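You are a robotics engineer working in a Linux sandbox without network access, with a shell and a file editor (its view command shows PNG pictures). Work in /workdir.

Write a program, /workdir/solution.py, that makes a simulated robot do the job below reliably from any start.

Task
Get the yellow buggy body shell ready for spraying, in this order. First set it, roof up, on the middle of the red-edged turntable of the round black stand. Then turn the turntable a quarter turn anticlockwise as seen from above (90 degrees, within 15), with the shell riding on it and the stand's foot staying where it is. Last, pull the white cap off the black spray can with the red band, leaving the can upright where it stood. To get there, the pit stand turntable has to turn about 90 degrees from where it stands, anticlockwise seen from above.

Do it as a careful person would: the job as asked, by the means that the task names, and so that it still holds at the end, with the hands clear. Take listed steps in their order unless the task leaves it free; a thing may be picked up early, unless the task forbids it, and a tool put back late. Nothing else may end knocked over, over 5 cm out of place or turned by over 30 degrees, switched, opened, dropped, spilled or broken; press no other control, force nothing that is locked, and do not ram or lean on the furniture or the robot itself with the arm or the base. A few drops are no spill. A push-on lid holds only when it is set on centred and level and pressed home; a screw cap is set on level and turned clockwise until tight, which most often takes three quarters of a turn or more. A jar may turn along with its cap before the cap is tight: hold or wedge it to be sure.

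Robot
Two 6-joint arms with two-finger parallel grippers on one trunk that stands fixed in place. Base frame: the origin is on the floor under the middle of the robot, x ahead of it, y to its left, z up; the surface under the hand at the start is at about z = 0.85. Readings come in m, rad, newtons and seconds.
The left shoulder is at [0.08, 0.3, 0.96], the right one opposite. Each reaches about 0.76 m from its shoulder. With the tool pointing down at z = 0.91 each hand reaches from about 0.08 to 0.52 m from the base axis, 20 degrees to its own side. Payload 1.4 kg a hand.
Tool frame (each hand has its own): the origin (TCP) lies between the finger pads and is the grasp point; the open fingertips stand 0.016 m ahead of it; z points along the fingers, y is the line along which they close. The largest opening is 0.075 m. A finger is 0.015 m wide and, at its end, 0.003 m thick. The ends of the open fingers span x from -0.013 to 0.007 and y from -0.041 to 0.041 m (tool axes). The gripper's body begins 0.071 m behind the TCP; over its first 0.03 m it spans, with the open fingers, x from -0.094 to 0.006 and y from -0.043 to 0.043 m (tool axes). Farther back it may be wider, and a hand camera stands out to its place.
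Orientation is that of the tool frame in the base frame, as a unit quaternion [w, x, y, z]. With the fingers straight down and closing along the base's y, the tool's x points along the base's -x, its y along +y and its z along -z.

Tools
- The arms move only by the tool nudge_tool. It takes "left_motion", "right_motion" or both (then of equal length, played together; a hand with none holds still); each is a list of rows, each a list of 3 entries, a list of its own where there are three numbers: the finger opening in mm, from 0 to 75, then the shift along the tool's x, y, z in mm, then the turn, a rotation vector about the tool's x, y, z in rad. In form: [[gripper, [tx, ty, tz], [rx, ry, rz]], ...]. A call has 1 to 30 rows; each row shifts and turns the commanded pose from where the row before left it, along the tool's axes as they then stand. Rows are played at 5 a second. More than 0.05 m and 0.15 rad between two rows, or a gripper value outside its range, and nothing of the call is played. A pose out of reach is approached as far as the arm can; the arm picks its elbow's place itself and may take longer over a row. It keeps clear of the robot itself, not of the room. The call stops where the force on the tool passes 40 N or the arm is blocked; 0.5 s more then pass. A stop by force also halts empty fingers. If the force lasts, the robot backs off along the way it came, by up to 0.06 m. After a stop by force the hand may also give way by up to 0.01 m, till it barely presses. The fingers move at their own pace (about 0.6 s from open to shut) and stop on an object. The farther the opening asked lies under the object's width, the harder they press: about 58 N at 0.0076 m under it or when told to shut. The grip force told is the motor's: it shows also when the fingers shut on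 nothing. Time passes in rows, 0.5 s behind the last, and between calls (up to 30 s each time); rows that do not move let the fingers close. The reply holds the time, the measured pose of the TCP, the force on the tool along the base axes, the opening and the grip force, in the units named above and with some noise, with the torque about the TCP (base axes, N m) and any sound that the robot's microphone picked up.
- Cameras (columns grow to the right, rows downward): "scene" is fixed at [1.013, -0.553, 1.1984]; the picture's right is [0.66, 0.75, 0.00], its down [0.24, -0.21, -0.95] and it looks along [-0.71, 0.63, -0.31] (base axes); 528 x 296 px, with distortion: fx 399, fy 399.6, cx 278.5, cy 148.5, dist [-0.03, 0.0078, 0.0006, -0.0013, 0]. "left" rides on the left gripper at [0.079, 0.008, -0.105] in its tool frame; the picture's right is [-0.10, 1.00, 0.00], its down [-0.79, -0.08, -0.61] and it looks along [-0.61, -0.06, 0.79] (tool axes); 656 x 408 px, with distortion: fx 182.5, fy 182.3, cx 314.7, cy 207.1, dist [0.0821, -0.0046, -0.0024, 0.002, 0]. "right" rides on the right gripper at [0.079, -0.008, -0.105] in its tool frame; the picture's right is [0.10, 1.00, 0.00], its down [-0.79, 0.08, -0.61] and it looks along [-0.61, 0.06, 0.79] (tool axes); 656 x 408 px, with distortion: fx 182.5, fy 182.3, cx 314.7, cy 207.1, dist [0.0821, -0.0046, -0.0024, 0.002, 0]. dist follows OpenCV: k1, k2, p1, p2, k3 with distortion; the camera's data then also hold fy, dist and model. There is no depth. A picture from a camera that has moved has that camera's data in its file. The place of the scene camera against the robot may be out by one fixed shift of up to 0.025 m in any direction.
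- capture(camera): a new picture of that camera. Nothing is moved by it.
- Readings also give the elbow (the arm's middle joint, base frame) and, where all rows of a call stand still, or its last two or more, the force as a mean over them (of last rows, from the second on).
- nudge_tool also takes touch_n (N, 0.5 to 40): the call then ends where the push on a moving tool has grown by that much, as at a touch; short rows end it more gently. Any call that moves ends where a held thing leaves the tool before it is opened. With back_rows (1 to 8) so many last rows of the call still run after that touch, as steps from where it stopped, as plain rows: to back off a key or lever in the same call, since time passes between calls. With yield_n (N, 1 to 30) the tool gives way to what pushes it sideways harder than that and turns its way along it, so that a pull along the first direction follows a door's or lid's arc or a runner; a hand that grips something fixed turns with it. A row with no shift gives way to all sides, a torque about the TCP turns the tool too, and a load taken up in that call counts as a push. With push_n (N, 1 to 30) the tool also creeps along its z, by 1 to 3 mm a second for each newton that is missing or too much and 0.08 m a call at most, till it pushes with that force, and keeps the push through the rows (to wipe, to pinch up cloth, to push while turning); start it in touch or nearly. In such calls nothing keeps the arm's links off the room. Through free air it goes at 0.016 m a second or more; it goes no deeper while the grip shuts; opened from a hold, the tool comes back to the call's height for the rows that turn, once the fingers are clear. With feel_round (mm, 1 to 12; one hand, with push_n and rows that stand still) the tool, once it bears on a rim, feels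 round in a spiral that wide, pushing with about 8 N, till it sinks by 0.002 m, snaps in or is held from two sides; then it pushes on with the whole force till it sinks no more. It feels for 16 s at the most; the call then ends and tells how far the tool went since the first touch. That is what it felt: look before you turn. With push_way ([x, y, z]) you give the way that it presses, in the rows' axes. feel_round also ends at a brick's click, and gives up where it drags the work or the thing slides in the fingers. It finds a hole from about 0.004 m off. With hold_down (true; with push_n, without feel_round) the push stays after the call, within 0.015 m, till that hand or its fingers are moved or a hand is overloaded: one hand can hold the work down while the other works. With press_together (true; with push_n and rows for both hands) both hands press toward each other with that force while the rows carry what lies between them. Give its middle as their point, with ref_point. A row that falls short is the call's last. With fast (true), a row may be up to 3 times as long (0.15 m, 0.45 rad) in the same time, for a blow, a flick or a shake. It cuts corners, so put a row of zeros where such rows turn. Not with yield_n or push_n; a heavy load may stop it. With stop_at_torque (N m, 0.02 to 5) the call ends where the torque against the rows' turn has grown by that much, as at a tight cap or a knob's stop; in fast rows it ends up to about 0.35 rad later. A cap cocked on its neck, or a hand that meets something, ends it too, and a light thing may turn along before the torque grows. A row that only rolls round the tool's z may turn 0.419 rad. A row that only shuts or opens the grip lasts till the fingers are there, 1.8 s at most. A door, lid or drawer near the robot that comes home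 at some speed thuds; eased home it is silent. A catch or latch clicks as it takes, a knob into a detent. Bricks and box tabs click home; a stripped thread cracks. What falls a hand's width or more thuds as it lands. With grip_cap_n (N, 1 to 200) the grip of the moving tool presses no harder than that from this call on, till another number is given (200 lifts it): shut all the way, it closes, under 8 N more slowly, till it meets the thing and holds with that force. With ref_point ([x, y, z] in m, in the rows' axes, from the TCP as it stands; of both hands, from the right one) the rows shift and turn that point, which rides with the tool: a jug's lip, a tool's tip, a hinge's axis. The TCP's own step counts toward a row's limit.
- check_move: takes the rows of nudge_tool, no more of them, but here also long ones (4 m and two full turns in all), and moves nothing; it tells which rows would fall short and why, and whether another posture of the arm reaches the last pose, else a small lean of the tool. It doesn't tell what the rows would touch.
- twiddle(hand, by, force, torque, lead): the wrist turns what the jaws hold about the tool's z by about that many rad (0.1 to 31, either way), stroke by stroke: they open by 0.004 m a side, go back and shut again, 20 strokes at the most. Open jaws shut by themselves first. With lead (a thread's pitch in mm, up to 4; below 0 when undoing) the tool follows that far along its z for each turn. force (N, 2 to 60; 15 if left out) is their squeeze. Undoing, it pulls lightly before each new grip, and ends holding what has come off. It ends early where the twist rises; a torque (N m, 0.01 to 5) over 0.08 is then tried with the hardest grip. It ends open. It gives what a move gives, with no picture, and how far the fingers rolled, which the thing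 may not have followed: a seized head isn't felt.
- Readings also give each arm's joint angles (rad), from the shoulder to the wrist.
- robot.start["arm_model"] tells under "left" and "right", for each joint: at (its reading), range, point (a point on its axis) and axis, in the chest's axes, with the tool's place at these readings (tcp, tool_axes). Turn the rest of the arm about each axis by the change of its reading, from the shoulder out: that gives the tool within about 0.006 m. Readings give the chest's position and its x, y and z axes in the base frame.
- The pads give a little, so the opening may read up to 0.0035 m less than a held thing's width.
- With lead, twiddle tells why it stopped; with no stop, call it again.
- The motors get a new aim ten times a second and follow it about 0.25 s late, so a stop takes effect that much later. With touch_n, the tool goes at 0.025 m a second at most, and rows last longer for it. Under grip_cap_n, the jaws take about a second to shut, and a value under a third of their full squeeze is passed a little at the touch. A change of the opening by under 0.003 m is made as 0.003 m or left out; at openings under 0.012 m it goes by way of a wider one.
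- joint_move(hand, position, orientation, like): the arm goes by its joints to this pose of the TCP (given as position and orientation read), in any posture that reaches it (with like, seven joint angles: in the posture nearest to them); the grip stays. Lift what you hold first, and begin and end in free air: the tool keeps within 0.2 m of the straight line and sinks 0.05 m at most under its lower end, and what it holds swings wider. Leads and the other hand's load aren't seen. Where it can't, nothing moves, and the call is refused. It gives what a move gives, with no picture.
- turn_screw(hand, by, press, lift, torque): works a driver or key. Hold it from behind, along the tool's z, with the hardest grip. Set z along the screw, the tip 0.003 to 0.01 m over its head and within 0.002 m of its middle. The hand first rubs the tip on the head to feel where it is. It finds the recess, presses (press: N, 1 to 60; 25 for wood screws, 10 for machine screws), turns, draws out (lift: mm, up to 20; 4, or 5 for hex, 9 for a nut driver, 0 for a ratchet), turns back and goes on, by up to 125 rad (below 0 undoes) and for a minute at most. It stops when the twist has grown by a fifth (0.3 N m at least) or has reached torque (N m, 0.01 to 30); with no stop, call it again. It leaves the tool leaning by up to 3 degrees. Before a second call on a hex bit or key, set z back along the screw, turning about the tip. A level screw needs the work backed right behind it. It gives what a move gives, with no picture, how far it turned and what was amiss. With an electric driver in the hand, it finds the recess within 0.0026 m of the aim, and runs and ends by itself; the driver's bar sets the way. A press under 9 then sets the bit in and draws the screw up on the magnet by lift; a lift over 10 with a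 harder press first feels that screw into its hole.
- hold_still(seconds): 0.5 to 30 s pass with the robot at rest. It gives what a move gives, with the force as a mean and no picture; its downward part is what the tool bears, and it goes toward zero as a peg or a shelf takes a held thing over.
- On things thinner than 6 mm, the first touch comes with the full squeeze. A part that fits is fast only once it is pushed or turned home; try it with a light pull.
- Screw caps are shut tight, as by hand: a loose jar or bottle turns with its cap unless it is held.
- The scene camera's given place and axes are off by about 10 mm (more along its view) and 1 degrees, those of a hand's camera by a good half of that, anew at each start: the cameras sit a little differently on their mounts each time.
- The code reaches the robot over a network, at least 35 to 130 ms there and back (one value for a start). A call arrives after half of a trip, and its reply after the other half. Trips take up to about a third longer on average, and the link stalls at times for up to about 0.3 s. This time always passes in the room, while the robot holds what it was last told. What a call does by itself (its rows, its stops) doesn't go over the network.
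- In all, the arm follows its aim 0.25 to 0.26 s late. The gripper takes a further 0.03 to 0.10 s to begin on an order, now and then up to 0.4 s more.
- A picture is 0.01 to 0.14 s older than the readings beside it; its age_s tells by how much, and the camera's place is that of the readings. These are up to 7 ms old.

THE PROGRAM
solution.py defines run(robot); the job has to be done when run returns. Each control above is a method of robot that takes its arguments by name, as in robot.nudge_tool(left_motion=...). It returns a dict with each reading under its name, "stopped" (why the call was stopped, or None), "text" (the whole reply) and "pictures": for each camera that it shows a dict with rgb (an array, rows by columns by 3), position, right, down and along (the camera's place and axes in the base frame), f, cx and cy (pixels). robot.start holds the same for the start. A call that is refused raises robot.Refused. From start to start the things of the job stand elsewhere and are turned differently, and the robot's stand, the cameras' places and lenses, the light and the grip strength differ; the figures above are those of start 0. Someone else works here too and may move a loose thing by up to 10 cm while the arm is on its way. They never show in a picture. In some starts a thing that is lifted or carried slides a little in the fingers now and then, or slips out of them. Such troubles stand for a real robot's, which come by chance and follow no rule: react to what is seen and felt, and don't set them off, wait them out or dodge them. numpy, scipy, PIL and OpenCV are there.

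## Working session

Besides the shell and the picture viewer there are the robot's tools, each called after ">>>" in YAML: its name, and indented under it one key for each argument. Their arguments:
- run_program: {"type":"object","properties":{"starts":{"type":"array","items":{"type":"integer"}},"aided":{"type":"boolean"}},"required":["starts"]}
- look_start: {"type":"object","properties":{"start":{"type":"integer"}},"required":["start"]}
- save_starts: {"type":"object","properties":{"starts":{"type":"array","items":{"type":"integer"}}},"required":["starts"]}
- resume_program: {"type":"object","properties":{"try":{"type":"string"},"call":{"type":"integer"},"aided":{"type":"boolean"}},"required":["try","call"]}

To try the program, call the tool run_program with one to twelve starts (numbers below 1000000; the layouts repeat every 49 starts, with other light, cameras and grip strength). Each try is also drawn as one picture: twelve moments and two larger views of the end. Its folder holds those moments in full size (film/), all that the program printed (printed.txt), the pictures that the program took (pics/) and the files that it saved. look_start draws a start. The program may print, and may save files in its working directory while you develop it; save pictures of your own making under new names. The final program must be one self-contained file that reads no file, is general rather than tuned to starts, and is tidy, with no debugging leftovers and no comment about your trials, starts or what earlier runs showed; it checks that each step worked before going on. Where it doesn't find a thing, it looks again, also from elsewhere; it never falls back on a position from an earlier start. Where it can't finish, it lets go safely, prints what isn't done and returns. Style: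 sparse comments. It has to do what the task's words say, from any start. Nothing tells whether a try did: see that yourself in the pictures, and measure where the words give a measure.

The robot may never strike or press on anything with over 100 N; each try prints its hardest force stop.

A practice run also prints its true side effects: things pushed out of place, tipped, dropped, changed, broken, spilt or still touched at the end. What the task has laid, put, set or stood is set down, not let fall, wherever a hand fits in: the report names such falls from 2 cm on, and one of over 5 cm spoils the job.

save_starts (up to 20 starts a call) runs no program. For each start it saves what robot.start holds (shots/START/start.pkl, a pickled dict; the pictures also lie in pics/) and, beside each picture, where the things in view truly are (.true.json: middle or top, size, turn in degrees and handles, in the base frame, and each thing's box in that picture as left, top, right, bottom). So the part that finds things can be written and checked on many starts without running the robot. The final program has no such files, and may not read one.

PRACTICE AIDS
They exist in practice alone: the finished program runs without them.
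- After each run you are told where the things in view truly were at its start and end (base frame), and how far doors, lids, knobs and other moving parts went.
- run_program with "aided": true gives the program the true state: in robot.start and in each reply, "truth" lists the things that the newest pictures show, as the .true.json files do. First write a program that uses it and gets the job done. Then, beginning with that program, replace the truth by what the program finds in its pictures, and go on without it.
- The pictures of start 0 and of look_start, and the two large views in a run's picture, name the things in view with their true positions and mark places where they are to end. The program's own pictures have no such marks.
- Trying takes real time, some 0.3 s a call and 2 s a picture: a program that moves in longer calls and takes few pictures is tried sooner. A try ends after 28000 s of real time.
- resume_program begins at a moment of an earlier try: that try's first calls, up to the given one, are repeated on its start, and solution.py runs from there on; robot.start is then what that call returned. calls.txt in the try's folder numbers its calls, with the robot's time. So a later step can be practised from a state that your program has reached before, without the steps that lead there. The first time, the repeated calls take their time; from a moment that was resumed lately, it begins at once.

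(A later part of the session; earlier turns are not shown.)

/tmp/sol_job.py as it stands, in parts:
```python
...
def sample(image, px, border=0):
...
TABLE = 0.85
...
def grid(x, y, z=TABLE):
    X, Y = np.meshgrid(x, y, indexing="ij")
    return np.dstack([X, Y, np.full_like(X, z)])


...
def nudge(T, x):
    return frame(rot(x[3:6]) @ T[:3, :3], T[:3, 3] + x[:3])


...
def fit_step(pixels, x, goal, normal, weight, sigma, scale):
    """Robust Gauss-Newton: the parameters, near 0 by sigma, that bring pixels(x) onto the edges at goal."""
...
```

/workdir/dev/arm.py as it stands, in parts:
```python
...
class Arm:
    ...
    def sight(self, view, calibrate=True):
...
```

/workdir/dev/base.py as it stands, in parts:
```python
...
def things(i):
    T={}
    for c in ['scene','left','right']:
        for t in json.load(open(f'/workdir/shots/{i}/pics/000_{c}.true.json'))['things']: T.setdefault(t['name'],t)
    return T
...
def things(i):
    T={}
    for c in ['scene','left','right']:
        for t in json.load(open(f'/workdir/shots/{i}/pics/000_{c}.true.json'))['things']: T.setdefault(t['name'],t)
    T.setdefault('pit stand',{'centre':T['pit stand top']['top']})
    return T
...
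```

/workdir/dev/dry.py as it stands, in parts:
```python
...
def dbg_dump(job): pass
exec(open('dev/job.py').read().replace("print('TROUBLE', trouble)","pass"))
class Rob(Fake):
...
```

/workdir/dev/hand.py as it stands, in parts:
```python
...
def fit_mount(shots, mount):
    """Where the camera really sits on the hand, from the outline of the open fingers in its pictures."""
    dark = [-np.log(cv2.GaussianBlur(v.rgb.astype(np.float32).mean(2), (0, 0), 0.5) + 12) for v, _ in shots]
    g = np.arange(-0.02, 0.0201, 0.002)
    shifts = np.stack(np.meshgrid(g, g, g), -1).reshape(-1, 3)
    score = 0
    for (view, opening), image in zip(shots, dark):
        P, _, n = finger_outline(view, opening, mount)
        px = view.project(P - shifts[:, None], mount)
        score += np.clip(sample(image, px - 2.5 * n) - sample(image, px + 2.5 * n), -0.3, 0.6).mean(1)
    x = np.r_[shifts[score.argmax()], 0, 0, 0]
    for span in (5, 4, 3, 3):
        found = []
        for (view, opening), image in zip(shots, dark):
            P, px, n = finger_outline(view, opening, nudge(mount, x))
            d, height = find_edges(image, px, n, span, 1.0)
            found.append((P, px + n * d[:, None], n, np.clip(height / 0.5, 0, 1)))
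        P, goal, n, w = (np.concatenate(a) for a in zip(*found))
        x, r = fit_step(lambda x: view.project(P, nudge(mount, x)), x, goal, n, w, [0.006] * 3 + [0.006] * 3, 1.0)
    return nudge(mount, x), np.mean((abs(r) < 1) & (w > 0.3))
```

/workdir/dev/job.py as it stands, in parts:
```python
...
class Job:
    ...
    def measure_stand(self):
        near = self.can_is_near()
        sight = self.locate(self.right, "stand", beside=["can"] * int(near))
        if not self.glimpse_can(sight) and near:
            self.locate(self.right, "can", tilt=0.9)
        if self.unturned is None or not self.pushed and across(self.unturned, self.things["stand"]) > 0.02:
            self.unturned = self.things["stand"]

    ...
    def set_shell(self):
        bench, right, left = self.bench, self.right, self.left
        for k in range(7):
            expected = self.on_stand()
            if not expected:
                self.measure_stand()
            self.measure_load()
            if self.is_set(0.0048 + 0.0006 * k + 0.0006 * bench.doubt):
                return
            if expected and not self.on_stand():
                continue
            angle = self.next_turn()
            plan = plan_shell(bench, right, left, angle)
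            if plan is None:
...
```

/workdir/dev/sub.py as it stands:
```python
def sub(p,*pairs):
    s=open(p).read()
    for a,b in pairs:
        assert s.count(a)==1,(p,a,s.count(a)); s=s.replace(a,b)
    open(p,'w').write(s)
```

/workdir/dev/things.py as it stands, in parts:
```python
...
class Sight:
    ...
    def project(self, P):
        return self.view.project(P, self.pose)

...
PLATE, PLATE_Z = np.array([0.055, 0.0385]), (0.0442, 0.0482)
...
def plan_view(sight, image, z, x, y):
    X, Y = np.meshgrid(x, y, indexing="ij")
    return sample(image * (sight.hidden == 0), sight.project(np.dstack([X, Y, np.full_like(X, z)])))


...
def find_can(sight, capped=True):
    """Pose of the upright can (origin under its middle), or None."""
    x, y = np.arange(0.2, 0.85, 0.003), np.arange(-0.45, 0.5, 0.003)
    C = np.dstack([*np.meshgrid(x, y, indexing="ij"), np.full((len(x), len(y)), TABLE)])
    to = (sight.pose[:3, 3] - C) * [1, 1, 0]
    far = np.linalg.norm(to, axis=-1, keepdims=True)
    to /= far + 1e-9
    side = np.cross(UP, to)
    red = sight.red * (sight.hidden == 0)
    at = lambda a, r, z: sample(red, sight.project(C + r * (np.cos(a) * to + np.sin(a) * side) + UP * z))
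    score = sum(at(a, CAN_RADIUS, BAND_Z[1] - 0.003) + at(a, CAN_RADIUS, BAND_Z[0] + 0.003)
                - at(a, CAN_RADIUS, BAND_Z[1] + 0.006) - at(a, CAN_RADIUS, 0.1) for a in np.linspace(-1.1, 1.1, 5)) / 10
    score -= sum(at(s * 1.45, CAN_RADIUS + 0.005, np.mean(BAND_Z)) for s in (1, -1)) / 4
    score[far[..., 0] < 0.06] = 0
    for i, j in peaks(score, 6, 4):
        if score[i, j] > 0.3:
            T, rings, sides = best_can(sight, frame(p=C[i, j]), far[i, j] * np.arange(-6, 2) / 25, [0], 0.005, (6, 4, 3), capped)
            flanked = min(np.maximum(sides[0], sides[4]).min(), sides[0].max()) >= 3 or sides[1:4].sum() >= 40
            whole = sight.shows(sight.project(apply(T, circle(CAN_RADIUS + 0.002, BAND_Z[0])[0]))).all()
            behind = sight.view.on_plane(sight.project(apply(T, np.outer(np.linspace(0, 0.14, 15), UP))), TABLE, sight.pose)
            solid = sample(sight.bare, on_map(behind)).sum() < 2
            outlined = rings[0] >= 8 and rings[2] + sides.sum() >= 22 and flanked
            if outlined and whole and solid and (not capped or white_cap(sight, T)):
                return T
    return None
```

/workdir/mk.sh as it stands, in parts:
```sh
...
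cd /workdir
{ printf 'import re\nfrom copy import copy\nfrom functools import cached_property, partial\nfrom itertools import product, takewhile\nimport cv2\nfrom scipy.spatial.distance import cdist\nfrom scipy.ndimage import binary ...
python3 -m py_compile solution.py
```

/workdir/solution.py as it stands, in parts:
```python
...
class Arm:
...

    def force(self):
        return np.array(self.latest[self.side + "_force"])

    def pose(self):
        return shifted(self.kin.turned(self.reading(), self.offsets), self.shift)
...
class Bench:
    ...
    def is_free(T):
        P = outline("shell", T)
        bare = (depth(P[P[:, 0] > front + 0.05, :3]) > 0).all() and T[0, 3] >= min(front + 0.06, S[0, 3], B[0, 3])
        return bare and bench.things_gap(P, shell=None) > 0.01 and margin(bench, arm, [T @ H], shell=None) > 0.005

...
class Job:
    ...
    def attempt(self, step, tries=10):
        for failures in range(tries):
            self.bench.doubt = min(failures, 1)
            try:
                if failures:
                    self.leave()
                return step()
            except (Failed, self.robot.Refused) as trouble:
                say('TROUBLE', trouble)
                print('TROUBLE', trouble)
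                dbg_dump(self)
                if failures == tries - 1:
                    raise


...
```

```bash
cd /workdir; cat dev/bench.py dev/plan.py
```

```text
WALL_SPACE, SILL_SPACE, SILL_Z = 0.21, 0.14, 1.07
CAP_HEIGHT = CAP_Z[1] - CAP_Z[0]
WING_POINTS = np.array(list(product(np.linspace(-0.1035, -0.077, 5), np.linspace(-0.0435, 0.0435, 15), (0.026, 0.035, 0.043))))
SHELL_TREE = cKDTree(np.vstack([SKIN.reshape(-1, 3), WING_POINTS]))
OUTLINES = {
    "shell": np.vstack([SKIN[0, ::3, ::24].reshape(-1, 3), SKIN[1, ::6, 12], WING_POINTS[WING_POINTS[:, 2] != 0.035][::3], *WING[1:]]),
    "stand": np.vstack([circle(FOOT_RADIUS, 0, 16)[0], rectangle(PLATE, PAD_Z, [-1, 0, 1])[0]]),
    "can": np.vstack([circle(CAN_RADIUS, z, 12)[0] for z in np.linspace(0, CAP_Z[1], 6)]),
    "cap": np.vstack([circle(CAN_RADIUS, z, 16)[0] for z in (0, CAP_HEIGHT)])}


def beyond(*overshoots):
    """Signed distance from a solid, given how far points lie beyond each of its bounds."""
    d = np.array(overshoots)
    return np.sqrt((np.maximum(d, 0) ** 2).sum(0)) + np.minimum(d.max(0), 0)


def from_post(P, radius, top):
    return beyond(np.hypot(P[..., 0], P[..., 1]) - radius, P[..., 2] - top)


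def from_plate(P):
    return beyond(abs(P[..., 0]) - PLATE[0], abs(P[..., 1]) - PLATE[1], abs(P[..., 2] - PAD_Z + 0.005) - 0.005)


def from_foot(P):
    return np.minimum(from_post(P, FOOT_RADIUS, 0.012), from_post(P, 0.022, PLATE_Z[0]))


def from_stand(P):
    return np.minimum(from_foot(P), from_plate(P))


def from_shell(P):
    d = beyond(abs(P[:, 0]) - 0.104, abs(P[:, 1]) - 0.05, abs(P[:, 2] - 0.023) - 0.023)
    near = d < 0.045
    d[near] = SHELL_TREE.query(P[near])[0]
    return d


SHAPES = {"shell": from_shell, "stand": from_stand, "foot": from_foot,
          "can": partial(from_post, radius=CAN_RADIUS, top=CAP_Z[1]), "cap": partial(from_post, radius=CAN_RADIUS, top=CAP_HEIGHT)}


def outline(name, T):
    P = apply(T, OUTLINES[name])
    return np.column_stack([P, np.zeros(len(P))])


def ball_gap(A, B):
    return (cdist(A[:, :3], B[:, :3]) - A[:, 3:] - B[:, 3]).min()


class Bench:
    """What is known of the bench: the poses of the things on it and where its mat lies bare."""

    def __init__(self):
        self.things, self.eyes = {}, {}
        self.bare = np.zeros(CELLS.shape[:2], bool)
        self.left_end = 0.3
        self.doubt, self.random = 0, np.random.default_rng(0)

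    def whim(self):
        """A random cost that makes plans come out differently after a failure."""
        return self.doubt * self.random.random()

    def changed(self, **changes):
        """A bench like this one, with other poses for some things, or None to leave them out."""
        other = copy(self)
        other.things = {name: T for name, T in {**self.things, **changes}.items() if T is not None}
        return other

    def note(self, sight, keep=True):
        if sight.levelled:
            self.left_end = MAT_Y[sight.bare.any(0)].max(initial=self.left_end)
            self.bare |= keep & (sight.bare > 0)

    def front(self):
        return MAT_X[self.bare.any(1)].min(initial=1)

    def footprint(self, name, margin, shadow=False):
        """Cells of the mat under a thing, with a margin; and those that it hid from the last look at it."""
        P = apply(self.things[name], OUTLINES[name])
        if shadow:
            eye = self.eyes[name]
            P = np.vstack([P, P + (P - eye) * np.minimum((P[:, 2:] - TABLE) / np.maximum(eye[2] - P[:, 2:], 1e-3), 0.4)])
        mask = cv2.fillConvexPoly(np.zeros(self.bare.shape, np.uint8), cv2.convexHull(on_map(P).round().astype(np.int32)), 1)
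        return cv2.distanceTransform(1 - mask, cv2.DIST_L2, 3) * CELL <= margin

    def free_depth(self, *lifted):
        """Gives a function for how deep points lie within free mat; the places of the lifted things count as free."""
        free = self.bare.copy()
        for name in lifted:
            free |= self.footprint(name, 0.016, shadow=name == "shell")
        for name in self.things.keys() - set(lifted):
            free &= ~self.footprint(name, 0)
        free = cv2.morphologyEx(free.astype(np.uint8), cv2.MORPH_CLOSE, np.ones((3, 3)))
        depth = cv2.distanceTransform(np.pad(free[1:-1, 1:-1], 1), cv2.DIST_L2, 3) * CELL
        return lambda P: sample(depth, on_map(P))

    def things_gap(self, balls, **changes):
        """Least distance of the balls from the things."""
        return min([(SHAPES[name](apply(inv(T), balls[:, :3])) - balls[:, 3]).min()
                    for name, T in self.changed(**changes).things.items()], default=1.0)

    def gap(self, balls, **changes):
        """The same with the bench top, and with the wall and the window's sill beyond the bench's left end."""
        y, z = self.left_end - balls[:, 1], balls[:, 2]
        bounds = np.min([z - TABLE, y + WALL_SPACE, beyond(y + SILL_SPACE, SILL_Z - z)], axis=0)
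        return min((bounds - balls[:, 3]).min(), self.things_gap(balls, **changes))
OPEN, HOVER, QUARTER = 0.075, 0.04, np.pi / 2
ARM_SPACE = 0.03  # the robot keeps its arms about this much farther apart than they need
ASIDE = [(0.04, 0), (0.04, 0.05), (0.09, 0.02), (0.09, 0.1), (0.03, 0.16), (0.15, 0.08), (0.15, 0.2), (0.22, 0.16)]


def length(*path):
    return sum(np.dot(apart(A, B), [1, 0.08]) for A, B in zip(path, path[1:]))


def leg(arm, A, B):
    """Poses from A to B: on the straight line if that is within reach, or else joint by joint."""
    path = spaced(A, B, 0.025, 0.1)
    least = min(0, arm.room(A), arm.room(B))
    if min(map(arm.room, path)) < least - 1e-6:
        a, b = arm.joints(A), arm.joints(B)
        path = [shifted(arm.kin.tool(a + (b - a) * u), arm.shift) for u in np.linspace(0, 1, 2 * len(path) + 1)[1:-1]] + [B]
    return path


def route(bench, arm, goal, load=None, space=0.025):
    """The shortest of some ways to the goal that keeps the arm clear, and its load (name, pose in the hand) clear and over the bench."""
    start, other = arm.pose(), arm.other.balls(arm.other.pose(), arm.other.opening())
    edge, random = min(bench.front() + 0.04, start[0, 3], goal[0, 3]), np.random.default_rng(0)

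    def gap(T):
        balls = arm.balls(T, arm.opening())
        if not load:
            return min(bench.gap(balls), ball_gap(balls, other) - ARM_SPACE)
        balls = np.vstack([balls, outline(load[0], T @ load[1])])
        return min(bench.gap(balls, **{load[0]: None}), ball_gap(balls, other) - ARM_SPACE, T[0, 3] - edge + space)

    def clearance(A, B):
        worst = 0
        for T in leg(arm, A, B):
            wanted = min(space, *(g + 0.25 * length(T, E) for E, g in ends))
            worst = min(worst, gap(T) - wanted, T[2, 3] + 0.02 - min(start[2, 3], goal[2, 3]))
            if worst <= best:
                break
        return worst

    def stops(E, spread):
        inward = -rotz(arm.outward(E[:3, 3]))[:, 0]
        poses = [backed(E, 0.08)] + [shifted(E, up * UP + back * inward) for up, back in ASIDE]
        if spread:
            poses += [shifted(arm.kin.tool(q), arm.shift) for q in random.normal(arm.joints(E), spread, (120, 7))]
        poses = [T for T in poses if arm.room(T) > 0.02 and T[2, 3] >= E[2, 3] - 0.005]
        return [(0, E)] + [(clearance(E, T), T) for T in poses]

    ends = [(start, gap(start) - 0.003), (goal, max(gap(goal), 0) - 0.003)]
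    best, path = -0.012, None
    for spread in (0, 0.25, 0.45):
        ways = product(stops(start, spread), stops(goal, spread))
        for (a, A), (b, B) in sorted(ways, key=lambda v: length(start, v[0][1], v[1][1], goal)):
            worst = min(a, b, clearance(A, B)) if min(a, b) > best else best
            if worst > best:
                best, path = worst, leg(arm, start, A) + leg(arm, A, B) + leg(arm, B, goal)
            if best >= 0:
                break
        if best > -0.005:
            break
    if path is None:
        raise Failed(f"the {arm.side} arm finds no free way")
    return path


def vantages(bench, arm, names, heading=None, tilt=0.7, busy=()):
    """Poses from which the hand's camera has the whole of these things in view, best first; busy are balls to keep clear of."""
    P = np.vstack([apply(bench.things[name], OUTLINES[name]) for name in names])
    centre, hidden = (P.max(0) + P.min(0)) / 2, cv2.dilate(arm.hidden(OPEN), np.ones((21, 21)))
    outward, mat = arm.outward(centre), CELLS[::10, ::10][bench.bare[::10, ::10]]
    other = np.vstack([arm.other.balls(arm.other.pose(), OPEN), *busy])
    found, rest = [], bench.changed(**dict.fromkeys(names))
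    for side, lean, dip in product(np.radians(range(-60, 61, 20)), (0.3, 0.5, 0.7, 0.9, 1.1), (0.2, 0.3, 0.4, 0.5)):
        T = aim(np.zeros(3), lean, outward + side)
        for far in (0.2, 0.225, 0.25, 0.28, 0.32, 0.37, 0.43):
            V = shifted(T, centre - far * aim(centre, lean + dip, outward + side)[:3, 2] - apply(T, arm.mount[:3, 3]))
            px = arm.lens.project(P, V @ arm.mount)
            if not arm.lens.inside(px, 16).all() or sample(hidden, px).mean() > 0.03 or arm.room(V) < 0.1:
                continue
            balls, eye = arm.balls(V, OPEN), apply(V, arm.mount[:3, 3])
            if min(bench.gap(balls), ball_gap(balls, other) - ARM_SPACE) > 0.035 and eye[2] > TABLE + 0.11:
                blocked = np.mean([rest.things_gap(strung([*eye, 0], [*p, 0], 0.03)) < 0.005 for p in P[::5]])
                off = abs(side if heading is None else wrap(outward + side - heading))
                near = mat[np.linalg.norm(mat - eye, axis=1) < min(2.8 * (eye[2] - TABLE), 0.36)]
                area = arm.lens.inside(arm.lens.project(near, V @ arm.mount)).sum() * (10 * CELL) ** 2
                end_on = unit((eye - centre)[:2]) @ bench.things["shell"][:2, 0] if "shell" in names else 0
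                cost = far + 0.06 * off + 0.05 * abs(lean - tilt) + 0.3 * np.sqrt(blocked) + 6 * max(0.02 - area, 0)
                cost += 0.08 * min(end_on, 0) ** 4 + 0.12 * bench.doubt * end_on ** 2
                found.append((cost + 0.05 * bench.whim() + 2 * bench.doubt * max(TABLE + 0.17 - eye[2], 0), V))
                break
    return [V for _, V in sorted(found, key=lambda t: t[0])]


# The shut fingers where they cross the turntable's edge: distance ahead of the TCP and half thickness.
BLADE = np.array([[0.0125, 0.0015], [0.01, 0.002], [0.007, 0.0025], [0.004, 0.003], [0.001, 0.004], [-0.005, 0.006]])
PUSH_Z, COAST, POOR_PUSH = TABLE + 0.046, np.radians(4), 28
PASSING = (0, 0.008, 0.016, 0.026, HOVER)  # heights at which the hand passes the shell on its way down to a push and up from it


def pushing(P, corner, way, tilt, heading, slack=0.0):
    """Pose of the shut hand that touches the turntable P by a corner, so as to turn it this way round."""
    long_side = corner[0] * corner[1] * way < 0
    a = np.arctan2(corner[1], corner[0]) + yaw(P) - way * np.radians(np.arange(0, 45, 0.5))
    ahead = rotz(heading)[:, 0]
    tcp = P[:3, 3] * [1, 1, 0] + UP * PUSH_Z - BLADE[0, 0] * ahead
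    tcp = tcp + ((0.058 if long_side else 0.0605) + slack) * np.column_stack([np.cos(a), np.sin(a), 0 * a])
    free = (from_plate(apply(inv(P), tcp[:, None] + BLADE[:, :1] * ahead)) - BLADE[:, 1]).min(1) >= min(slack, 0.007) - 0.0005
    return aim(tcp[free.argmax()], tilt, heading) if free.any() else None


def plan_push(bench, arm, P, S, angle, least=-0.003):
    """Cost and poses of the best push that turns the turntable P, with the shell S on it, by this angle."""
    if not angle:
        return 0, []
    way, riding = np.sign(angle), inv(P) @ S
    stages = [P @ frame(rotz(a)) for a in np.linspace(0, angle, int(abs(angle) / 0.27) + 2)]
    headings = arm.outward(P[:3, 3]) + np.radians(np.arange(-75, 76, 15))
    swerve = abs(headings[:, None] - headings)
    swerve = np.where(swerve < 0.3, 0.3 * swerve, np.inf)
    best = (np.inf, None)
    for corner, tilt in product(product([-PLATE[0], PLATE[0]], [-PLATE[1], PLATE[1]]), (0.75, 0.9, 1.05)):
        # A push on a short side points nearly at the axis and may drag the foot, so it serves for small turns only.
        handicap = 0 if corner[0] * corner[1] * way < 0 else 8 if abs(angle) < 0.4 else np.inf
        if from_shell(apply(inv(riding), [[*corner, PAD_Z]]))[0] < least + 0.005 or handicap >= best[0]:
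            continue

        def price(T, Q, heights=(0,)):
            if T is None or arm.room(T) < 0.02 or arm.room(raised(T, heights[-1])) < 0:
                return np.inf
            balls = arm.balls(T, 0)
            balls = np.vstack([balls + [0, 0, h, 0] for h in heights])
            gap = bench.gap(balls, stand=None, foot=Q, shell=None)
            graze = (from_shell(apply(inv(Q @ riding), balls[:, :3])) - balls[:, 3]).min() - 0.007 * (len(heights) > 1)
            return np.exp(2 - min(gap, graze) / 0.004) + 0.1 / (1 + 10 * arm.room(T)) if gap > 0.002 and graze > least else np.inf

        entry = [pushing(P, corner, way, tilt, h, 0.01) for h in headings]
        total = np.array([price(T, P, PASSING) for T in entry])
        total += handicap + 40 * max(tilt - 0.85, 0) ** 2
        paths = [[T] for T in entry]
        for k, Q in enumerate(stages):
            turning = total + (swerve if k else np.where(swerve == 0, 0, np.inf))
            total, before = turning.min(1), turning.argmin(1)
            poses = [pushing(Q, corner, way, tilt, h) if t < best[0] else None for h, t in zip(headings, total)]
            total = total + [price(T, Q) for T in poses]
            paths = [paths[i] + [T] for i, T in zip(before, poses)]
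        leave = [pushing(Q, corner, way, tilt, h, 0.01) if t < best[0] else None for h, t in zip(headings, total)]
        total = total + [price(T, Q, PASSING) for T in leave]
        if total.min() < best[0]:
            best = (total.min(), paths[total.argmin()] + [leave[total.argmin()]])
    return best


GRIP_PLACE, DRAG_PLACE, BALANCE, CARRY_HEIGHT, SKIM_HEIGHT = -0.012, -0.018, 0.009, 0.022, 0.017
ALIGNING = 0.1  # shutting fingers turn the lying shell into line with them by about this much at most
HOLD_TILTS = (0.15, 0.25, 0.35, 0.45, 0.55, 0.65, 0.75, 0.85, 0.92, 0.98, 1.04, 1.09, 1.15, 1.2)


def margin(bench, arm, path, **changes):
    """The less of the open hand's clearance and of its reach to spare, along these poses."""
    room = min(map(arm.room, path))
    return room if room < 0 else min(0.1 * room, *(bench.gap(arm.balls(T, OPEN), **changes) for T in path))


def descent(G, height=HOVER):
    return [raised(G, height), raised(G, height / 2), G]


def shell_holds(bench, arm, S, place=GRIP_PLACE, skew=0.0, roll=0.0, steepest=1.2):
    """The holds by the cabin that the hand can take on the shell where it lies."""
    cabin = frame(rot([roll, 0, 0]), [place, 0, 0.0425 + 0.012 * abs(roll)])
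    holds = [cabin @ aim(np.zeros(3), tilt, end + skew) for tilt in HOLD_TILTS if tilt <= steepest for end in (0, np.pi)]
    return [H for H in holds if margin(bench, arm, [S @ T for T in descent(H)], shell=None if skew or roll else S) > 0.004]


def sweep(S, P, angle):
    """Where the shell S passes while the turntable P turns by this angle, and a little more."""
    turns = np.linspace(-0.1 * np.sign(angle), angle + 0.12 * np.sign(angle), 24)
    return np.vstack([outline("shell", P @ frame(rotz(a)) @ inv(P) @ S) for a in turns])


def resting_places(bench, arm, P, angle):
    """Poses for the shell on the turntable P from which it can be turned by this angle, each with a cost.

    The hollow shell stands on its rim and is heavy at the tail, so it has to lie across the pad and a little forward.
    """
    places = []
    for a in np.radians(np.add.outer([0, 180], np.arange(40, 141, 10)).ravel()):
        S = P @ lying([0, 0, a], PAD_Z) @ frame(p=[BALANCE, 0, 0])
        gap = bench.things_gap(sweep(S, P, angle), shell=None, stand=None)
        if gap > 0.008:
            slant = 10 * max(abs(np.cos(a)) - 0.3, 0) ** 2
            push = plan_push(bench, arm, P, S, angle, 0.002)[0]
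            if push < POOR_PUSH - 5:
                places.append((slant + np.exp(3 - gap / 0.004) + push, S))
    return places


def plan_carry(bench, arm, S, places):
    """The hold on the shell and its pose on the turntable, or None if no one hold serves for both places."""
    best = (np.inf, None)
    for H, (cost, D) in product(shell_holds(bench, arm, S), places):
        cost += 3 * (tilt_of(H) - 0.7) ** 2 + 0.2 * abs(wrap(yaw(D) - yaw(S))) + 0.5 * bench.whim()
        if cost < best[0]:
            path = [arm.reaching(T, most) for T, most in zip(descent(D @ H), (0.15, 0.12, 0.09))]
            spare, pitch = margin(bench, arm, path, shell=D), np.mean([tilt_of(T) - tilt_of(H) for T in path])
            cost += 0.15 / min(arm.room(S @ H), arm.room(path[2])) + 100 * pitch + np.exp(2 - spare / 0.003) if spare > 0.004 else np.inf
            best = min(best, (cost, (H, D)), key=lambda t: t[0])
    return best[1]


def run_up(bench, arm, H, D):
    """The shell's pose beside the stand from which it comes to D lengthwise, or None if there is no room for that."""
    P, heading = bench.things["stand"], heading_of(D @ H)
    most = np.clip(wrap(np.arctan2(*(P - bench.things["shell"])[1::-1, 3]) - heading), -0.5, 0.5)
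    for turn in np.linspace(most, 0, 4):
        S = frame(rotz(turn) @ D[:3, :3], [*(P[:3, 3] - 0.18 * rotz(heading + turn)[:, 0])[:2], D[2, 3]])
        path = [S] + spaced(S, D, 0.04, 1)[:-1]
        gap = min(bench.gap(outline("shell", T), shell=None) for T in path)
        if S[0, 3] > bench.front() + 0.04 and min(gap, margin(bench, arm, [T @ H for T in path[:-1]], shell=None)) > 0.014:
            return S
    return None


def low_way(bench, arm, H, B):
    """The shell's poses on a way toward B just over the mat, as far as the mat is bare."""
    S, depth, front = raised(bench.things["shell"], SKIM_HEIGHT), bench.free_depth("shell"), bench.front()
    B = raised(B, S[2, 3] - B[2, 3])

    def is_free(T):
        P = outline("shell", T)
        bare = (depth(P[P[:, 0] > front + 0.05, :3]) > 0).all() and T[0, 3] >= min(front + 0.06, S[0, 3], B[0, 3])
        return bare and bench.things_gap(P, shell=None) > 0.01 and margin(bench, arm, [T @ H], shell=None) > 0.005

    ways, steps = [], np.arange(-0.09, 0.091, 0.03)
    for step, u in product(product(steps, steps, [0]), (0, 0.25, 0.5)):
        ways.append([S, *(frame(between(S, B, v)[:3, :3], between(S, B, 0.5)[:3, 3] + step) for v in (u, 1 - u)), B])
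    best = (length(S, B), [])
    for way in sorted(ways, key=lambda way: length(*way)):
        if 0.2 * length(*way) < best[0]:
            path = list(takewhile(is_free, (T for pair in zip(way, way[1:]) for T in spaced(*pair, 0.015, 0.12))))
            best = min(best, (0.2 * length(S, *path) + length(([S] + path)[-1], B), path), key=lambda t: t[0])
    return best[1]


def plan_drag(bench, arm, S, places):
    """Hand poses that pinch the shell, askew if need be, and slide it over bare mat to where it can be carried from."""
    depth, pivot = bench.free_depth("shell"), frame(p=[DRAG_PLACE, 0, 0])
    is_free = lambda path: all(depth(apply(T, OUTLINES["shell"])).min() > 0.004 for T in path)
    slant = lambda M: abs(np.sin(yaw(M) - arm.outward(M[:3, 3])))
    ends = [lying([S[0, 3] + dx, S[1, 3] + dy, yaw(S) + np.radians(turn)], TABLE)
            for dx, dy, turn in product(np.arange(-0.14, 0.03, 0.02), np.arange(-0.06, 0.07, 0.02), range(-90, 91, 15))]
    ends = [M for M in ends if slant(M) < 0.72 and is_free([M])]
    ends.sort(key=lambda M: across(M, S) + 0.01 * apart(M, S)[1] + 0.1 * slant(M) + 2 * max(across(M, frame(p=arm.kin.base)) - 0.55, 0))
    served = {}
    for skew, roll in sorted(product(np.radians(range(-40, 41, 10)), (0, -0.15, 0.15, -0.3, 0.3)), key=lambda g: g[0] ** 2 + 12 * g[1] ** 2):
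        A = S @ pivot @ frame(rotz(np.clip(skew, -ALIGNING, ALIGNING))) @ inv(pivot)
        holds = [inv(A) @ S @ H for H in shell_holds(bench, arm, S, DRAG_PLACE, skew, roll, 0.92) if arm.room(S @ H) > 0.08]
        if not holds or not is_free(spaced(S, A, 0.01, 0.1)):
            continue
        for k, M in enumerate(ends[:150]):
            via = frame(A[:3, :3], M[:3, 3])
            path = spaced(A, via, 0.015, 0.15) + spaced(via, M, 0.015, 0.15)
            if served.get(k, True) and is_free(path):
                spare = lambda H: margin(bench, arm, descent(M @ H) + [T @ H for T in path], shell=None)
                H = max(holds, key=spare)
                if spare(H) > 0.004:
                    served[k] = plan_carry(bench, arm, M, places)
                    if served[k]:
                        return [T @ H for T in (A, via, M)]
    return None


def plan_shell(bench, right, left, angle):
    """A plan to carry the shell to the turntable and None, or None and one to slide it first; None if there is neither."""
    S, P = bench.things["shell"], bench.things["stand"]
    for pusher in (right, left):
        places = resting_places(bench, pusher, P, angle)
        carry = plan_carry(bench, right, S, places)
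        drag = plan_drag(bench, right, S, places) if places and not carry and S[2, 3] == TABLE else None
        if carry or drag:
            return carry, drag
    return None


def turning_room(bench, right, left, D, angle):
    """Balls that fill the room needed to turn the turntable, with the shell at D, by this angle."""
    P = bench.things["stand"]
    for arm in (right, left):
        cost, path = plan_push(bench, arm, P, D, angle)
        if cost < POOR_PUSH:
            return np.vstack([sweep(D, P, angle)] + [arm.balls(T, 0) for T in path])
    return None


BODY_HOLD, CAP_HOLD, STANDOFF = 0.112, 0.181, 0.08


def approach(G):
    return [backed(G, STANDOFF), backed(G, STANDOFF / 2), G]


def can_holds(bench, arm, C, *others):
    """Nearly level holds on the can's body that also serve at its other places, each with its margin."""
    found = []
    for a in np.radians(range(-80, 31, 8)):
        for tilt in (1.55, 1.47, 1.39):
            H = backed(aim(UP * BODY_HOLD, tilt, arm.outward(C[:3, 3]) + a), 0.003)
            spare = min(margin(bench, arm, approach(T @ H) + [raised(T @ H, 0.02)], can=None) for T in (C, *others))
            if spare > 0.008:
                found.append((min(spare, 0.05 * (tilt - 1.2)), H))
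                break
    return found


def plan_uncap(bench, left, right, C, home, steepest=1.5):
    """Holds on the can at C, on its body for the left hand and on its cap for the right; or None."""
    if right.room(aim(C[:3, 3] + UP * CAP_HOLD, steepest, right.outward(C[:3, 3]))) < 0.1:
        return None
    bodies = [(m, G, left.balls(C @ G, OPEN)) for m, G in can_holds(bench, left, C, home)]
    best = (np.inf, None)
    for tilt, a in product(np.arange(0.9, steepest + 0.01, 0.1), np.radians(range(-30, 61, 10))):
        H = aim(UP * CAP_HOLD, tilt, right.outward(C[:3, 3]) + a)
        path = approach(C @ H) + [raised(C @ H, 0.04)]
        spare = margin(bench, right, path, can=None)
        if spare > 0.006:
            balls = np.vstack([right.balls(T, OPEN) for T in path[1:3]])
            for m, G, holder in bodies:
                gap = ball_gap(balls, holder)
                cost = 4 * max(tilt - 1, 0) ** 2 + sum(np.exp(1 - g / 0.008) for g in (gap, spare, m)) + 0.7 * bench.whim()
                best = min(best, (cost if gap > 0.004 else np.inf, (G, H)), key=lambda t: t[0])
    return best[1]


def can_shifts(bench, C):
    """Places near the can, nearest first, that it can be moved to over bare mat."""
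    depth = bench.free_depth("can")
    steps = np.arange(-0.135, 0.136, 0.015)
    for d in sorted(product(steps, steps, [0]), key=np.linalg.norm)[1:]:
        M = shifted(C, d)
        path = spaced(C, M, 0.01, 1)
        if all(depth(T[None, :3, 3])[0] > CAN_RADIUS + 0.004 for T in path) and bench.things_gap(outline("can", M), can=None) > 0.03:
            yield M


CAP_DOWN_TILT = 0.95


def plan_cap_place(bench, arm, height, busy):
    """The hand's pose that sets the cap, held at this height over its rim, on the nearest roomy patch of mat."""
    spots = CELLS[::8, ::8].reshape(-1, 3)
    free = bench.free_depth()
    depth = free(spots)
    cost = np.linalg.norm((spots - arm.pose()[:3, 3])[:, :2], axis=1) - 6 * np.minimum(depth, 0.075)
    for i in np.argsort(cost):
        if depth[i] > CAN_RADIUS + 0.012:
            for a in (0, -0.35, 0.35, -0.7, 0.7):
                T = aim(spots[i] + UP * height, CAP_DOWN_TILT, arm.outward(spots[i]) + a)
                behind = T[:3, 3] - np.outer(np.arange(0.04, 0.17, 0.02), unit(T[:3, 2] * [1, 1, 0]))
                on_mat = behind[behind[:, 0] > bench.front() + 0.03]
                if (free(on_mat) > 0.02).all() and min(map(arm.room, descent(T, 0.07))) > 0.1:
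                    balls = np.vstack([arm.balls(U, OPEN) for U in descent(T, 0.07)] + [outline("cap", frame(p=spots[i]))])
                    if min(bench.things_gap(balls), ball_gap(balls, busy) - ARM_SPACE) > 0.03:
                        return T
    raise Failed("no free place for the cap")
```

```bash
cd /workdir; for f in job plan arm things hand; do cp dev/$f.py dev/${f}_c16.py; done
cat dev/sub.py; grep -n "fit_mount\|plan_view" dev/*.py | grep -v _c1 | cut -c1-150 | head -20
cat > mkfinal.py <<'EOF'
"""Builds the final solution.py from dev/ without any debugging."""
import ast, builtins, re, sys, symtable

HEAD = '''"""Sets the buggy shell on the pit stand, turns the turntable a quarter turn and pulls the cap off the spray can.

Poses are 4 x 4 matrices in the base frame; lengths are in metres and angles in radians unless noted.
"""
import re
from copy import copy
from functools import cached_property, partial
from itertools import product, takewhile

import cv2
import numpy as np
from scipy.ndimage import binary_fill_holes, gaussian_filter1d
from scipy.spatial import cKDTree
from scipy.spatial.distance import cdist
from scipy.spatial.transform import Rotation
'''
PARTS = [("kin", "Geometry"), ("cam", "Cameras"), ("weave", None), ("edges", None), ("hand", "The robot's own shape"), ("body", None),
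         ("things", "Finding the things"), ("arm", "Moving an arm"), ("bench", "The bench"), ("plan", "Planning"), ("job", "The job")]
DEBUG = re.compile(r"\s*(say\(|st\(|dbg_\w+\(|self\.dbg|print\('TROUBLE'|import |from scipy)")
text = HEAD
for name, title in PARTS:
    src = open(f"dev/{name}.py").read()
    src = "\n".join(l for l in src.split("\n") if not DEBUG.match(l)).strip("\n")
    text += "\n\n" + (f"# ---- {title} ----\n\n" if title else "") + src + "\n"
for old, new in [('''    def force(self):
        return np.array(self.latest[self.side + "_force"])

''', ""), ("except (Failed, self.robot.Refused) as trouble:", "except (Failed, self.robot.Refused):")]:
    assert text.count(old) == 1, old
    text = text.replace(old, new)
tree = ast.parse(text)
top = symtable.symtable(text, "s", "exec")
defined = {s.get_name() for s in top.get_symbols() if s.is_assigned() or s.is_imported() or s.is_namespace()}
loads = [n.id for n in ast.walk(tree) if isinstance(n, ast.Name) and isinstance(n.ctx, ast.Load)]
attrs = [n.attr for n in ast.walk(tree) if isinstance(n, ast.Attribute) and isinstance(n.ctx, ast.Load)]
def walk(t):
    for s in t.get_symbols():
        if s.is_global() and s.is_referenced() and s.get_name() not in defined and not hasattr(builtins, s.get_name()):
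            print("UNDEFINED", s.get_name(), "in", t.get_name())
        if t.get_type() == "function" and s.is_local() and not s.is_referenced() and s.get_name() not in ("_", "self", ".0"):
            def used(c): return any(x.get_name() == s.get_name() and x.is_free() for x in c.get_symbols()) or any(map(used, c.get_children()))
            if not any(map(used, t.get_children())): print("unused local", s.get_name(), "in", t.get_name())
    for c in t.get_children(): walk(c)
walk(top)
print("unused globals", sorted(defined - set(loads) - {"run"}))
print("unused methods", [f.name for c in tree.body if isinstance(c, ast.ClassDef) for f in c.body if isinstance(f, ast.FunctionDef) and f.name not in attrs and f.name != "__init__"])
print("unused attrs", sorted({n.attr for n in ast.walk(tree) if isinstance(n, ast.Attribute) and isinstance(n.ctx, ast.Store)} - set(attrs)))
print("lines", text.count("\n"), "longest", max(map(len, text.split("\n"))), "debug words", re.findall(r"dbg|say\(|truth|pickle|open\(", text))
open(sys.argv[1] if len(sys.argv) > 1 else "solution.py", "w").write(text)
EOF
python3 mkfinal.py /tmp/final.py
```

```text
def sub(p,*pairs):
    s=open(p).read()
    for a,b in pairs:
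        assert s.count(a)==1,(p,a,s.count(a)); s=s.replace(a,b)
    open(p,'w').write(s)
dev/arm.py:106:            self.mount = fit_mount(self.shots, self.given_mount)[0]
dev/arm_c6.py:100:            self.mount = fit_mount(self.shots, self.given_mount)[0]
dev/ba2.py:7:    if st not in mounts: mounts[st]=fit_mount([(View(start(st)['pictures']['right']),.075)],nominal('right'))[0]
dev/hand.py:41:def fit_mount(shots, mount):
dev/runviews.py:8:            M,q=fit_mount([(View(s['pictures'][side]),.075)],nominal(side))
dev/shell_ba.py:6:    if st not in mounts: mounts[st]=fit_mount([(View(start(st)['pictures']['right']),.075)],nominal('right'))[0]
dev/things.py:340:def plan_view(sight, image, z, x, y):
dev/things.py:367:    red = plan_view(sight, sight.red, TABLE + np.mean(PLATE_Z), x, y)
dev/things0.py:257:def plan_view(sight, image, z, x, y):
dev/things0.py:275:    red = plan_view(sight, sight.red, np.mean(PLATE_Z), x, y)
dev/things1.py:253:def plan_view(sight, image, z, x, y):
dev/things1.py:280:    red = plan_view(sight, sight.red, TABLE + np.mean(PLATE_Z), x, y)
dev/things2.py:251:def plan_view(sight, image, z, x, y):
dev/things2.py:278:    red = plan_view(sight, sight.red, TABLE + np.mean(PLATE_Z), x, y)
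dev/things3.py:265:def plan_view(sight, image, z, x, y):
dev/things3.py:292:    red = plan_view(sight, sight.red, TABLE + np.mean(PLATE_Z), x, y)
dev/things_c6.py:272:def plan_view(sight, image, z, x, y):
dev/things_c6.py:299:    red = plan_view(sight, sight.red, TABLE + np.mean(PLATE_Z), x, y)
unused local q in bearing
unused local energy in weave
unused local y in box
unused local z in box
unused local gap in beads
unused local rows in shell_skin
unused local fine in shell_skin
unused local a in shell_skin
unused local facing in shell_marks
unused local a in shell_marks
unused local b in shell_marks
unused local stride in genexpr
unused local thin in genexpr
unused local middle in find_leaning_shell
unused local good in fit_stand
unused local span in features
unused local half in fit_plate
unused local lead_R in push_on
unused local balls in things_gap
unused local a in leg
unused local b in leg
unused local inward in stops
unused local rest in vantages
unused local price in plan_push
unused local Q in plan_push
unused local bench in shell_holds
unused local arm in shell_holds
unused local S in shell_holds
unused local skew in shell_holds
unused local steepest in shell_holds
unused local cabin in shell_holds
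unused local S in sweep
unused local P in sweep
unused local shoulder in rise
unused local G in put_cap
unused local rim in put_cap
unused local arm in lambda
unused globals []
unused methods []
unused attrs []
lines 2272 longest 147 debug words []
```

```bash
cd /workdir; python3 - <<'EOF'
import sys; sys.path.insert(0,'dev')
from sub import sub
s=open('mkfinal.py').read()
a=s.index('        if t.get_type() == "function"'); b=s.index('    for c in t.get_children(): walk(c)')
s=s[:a]+s[b:]
s=s.replace('walk(top)\n','''walk(top)
for f in ast.walk(tree):
    if isinstance(f, ast.FunctionDef):
        names = [n for n in ast.walk(f) if isinstance(n, ast.Name)]
        idle = ({n.id for n in names if isinstance(n.ctx, ast.Store)} | {a.arg for a in f.args.args}) - {n.id for n in names if isinstance(n.ctx, ast.Load)} - {"_", "self"}
        if idle: print("unused", idle, "in", f.name)
''')
open('mkfinal.py','w').write(s)
sub('dev/hand.py',("        x, r = fit_step(lambda x: view.project","        x, _ = fit_step(lambda x: view.project"),("    return nudge(mount, x), np.mean((abs(r) < 1) & (w > 0.3))","    return nudge(mount, x)"))
sub('dev/arm.py',("fit_mount(self.shots, self.given_mount)[0]","fit_mount(self.shots, self.given_mount)"))
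sub('dev/things.py',('''def plan_view(sight, image, z, x, y):
    X, Y = np.meshgrid(x, y, indexing="ij")
    return sample(image * (sight.hidden == 0), sight.project(np.dstack([X, Y, np.full_like(X, z)])))


''',''),("    red = plan_view(sight, sight.red, TABLE + np.mean(PLATE_Z), x, y)","    red = sample(sight.red * (sight.hidden == 0), sight.project(grid(x, y, TABLE + np.mean(PLATE_Z))))"),
('''    x, y = np.arange(0.2, 0.85, 0.003), np.arange(-0.45, 0.5, 0.003)
    C = np.dstack([*np.meshgrid(x, y, indexing="ij"), np.full((len(x), len(y)), TABLE)])
''','''    C = grid(np.arange(0.2, 0.85, 0.003), np.arange(-0.45, 0.5, 0.003))
'''))
sub('dev/job.py',("            if not expected:\n                self.measure_stand()","            if not expected or self.unturned is None:\n                self.measure_stand()"))
EOF
python3 mkfinal.py /tmp/final.py; cat dev/dry.sh; grep -n "^ *#" /tmp/final.py
```

```text
unused {'span'} in features
unused globals []
unused methods []
unused attrs []
lines 2266 longest 147 debug words []
#!/bin/bash
cd /workdir; export OMP_NUM_THREADS=1
python3 dev/dry.py $1 $2 $(seq 0 2 48) > /tmp/dry_a.txt 2>&1 & python3 dev/dry.py $1 $2 $(seq 1 2 47) > /tmp/dry_b.txt 2>&1; wait
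cat /tmp/dry_a.txt /tmp/dry_b.txt | sort -n | sed 's/np.float64//g' > /tmp/dry_$1_$2.txt; grep -E "FAILED|room|gap|TROUBLE|Error|line" /tmp/dry_$1_$2.txt | cut -c1-330; echo "$(grep -c ' ok ' /tmp/dry_$1_$2.txt) ok"
18:# ---- Geometry ----
148:# ---- Cameras ----
320:# ---- The robot's own shape ----
421:# ---- Finding the things ----
471:# Shell, in mm: place along it (nose first), half width and height of the hull, the same of the spine and cabin.
854:        # A fit that lies too far off has the band on its cap or the stripe at its foot.
897:# ---- Moving an arm ----
944:# How far the joints' readings and the arm's height may be out; and the height and turn that the mat shows.
1043:            # A row that falls short ends the call, and the command stays where the arm could get to.
1084:# ---- The bench ----
1198:# ---- Planning ----
1293:# The shut fingers where they cross the turntable's edge: distance ahead of the TCP and half thickness.
1321:        # A push on a short side points nearly at the axis and may drag the foot, so it serves for small turns only.
1566:# ---- The job ----
1586:    # Moving and looking
1677:        # The turntable looks the same after half a turn.
1780:    # The shell
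1852:        # The cabin narrows toward its roof, where the fingers slide off.
1895:        # A shell that slips from high up, or while half over the turntable, may fall on its roof: it stays low and then comes lengthwise.
1914:        # The soft joints let the hand creep outward as it comes down.
1940:            # A place across the line of sight is surer than one along it. Glare can mislead the fit, so the shell's ends have a vote.
1951:    # The turntable
2016:    # The can
2073:        # The fingers are only a little wider than the can, and the soft joints stray as they change their way.
2131:        # The cap's rim has to stay clear of the nozzle, and the soft joints sag as the hand begins to draw back.
2151:            # A command that leads the hand by much more than 0.05 m at a light load counts as a blocked arm.
2201:    # The whole
```

```bash
cd /workdir; python3 mkfinal.py && python3 -c "import solution; print(solution.run)" && cp solution.py final_v1.py
```

```text
unused {'span'} in features
unused globals []
unused methods []
unused attrs []
lines 2266 longest 147 debug words []
<function run at 0x7f1738a23420>
```

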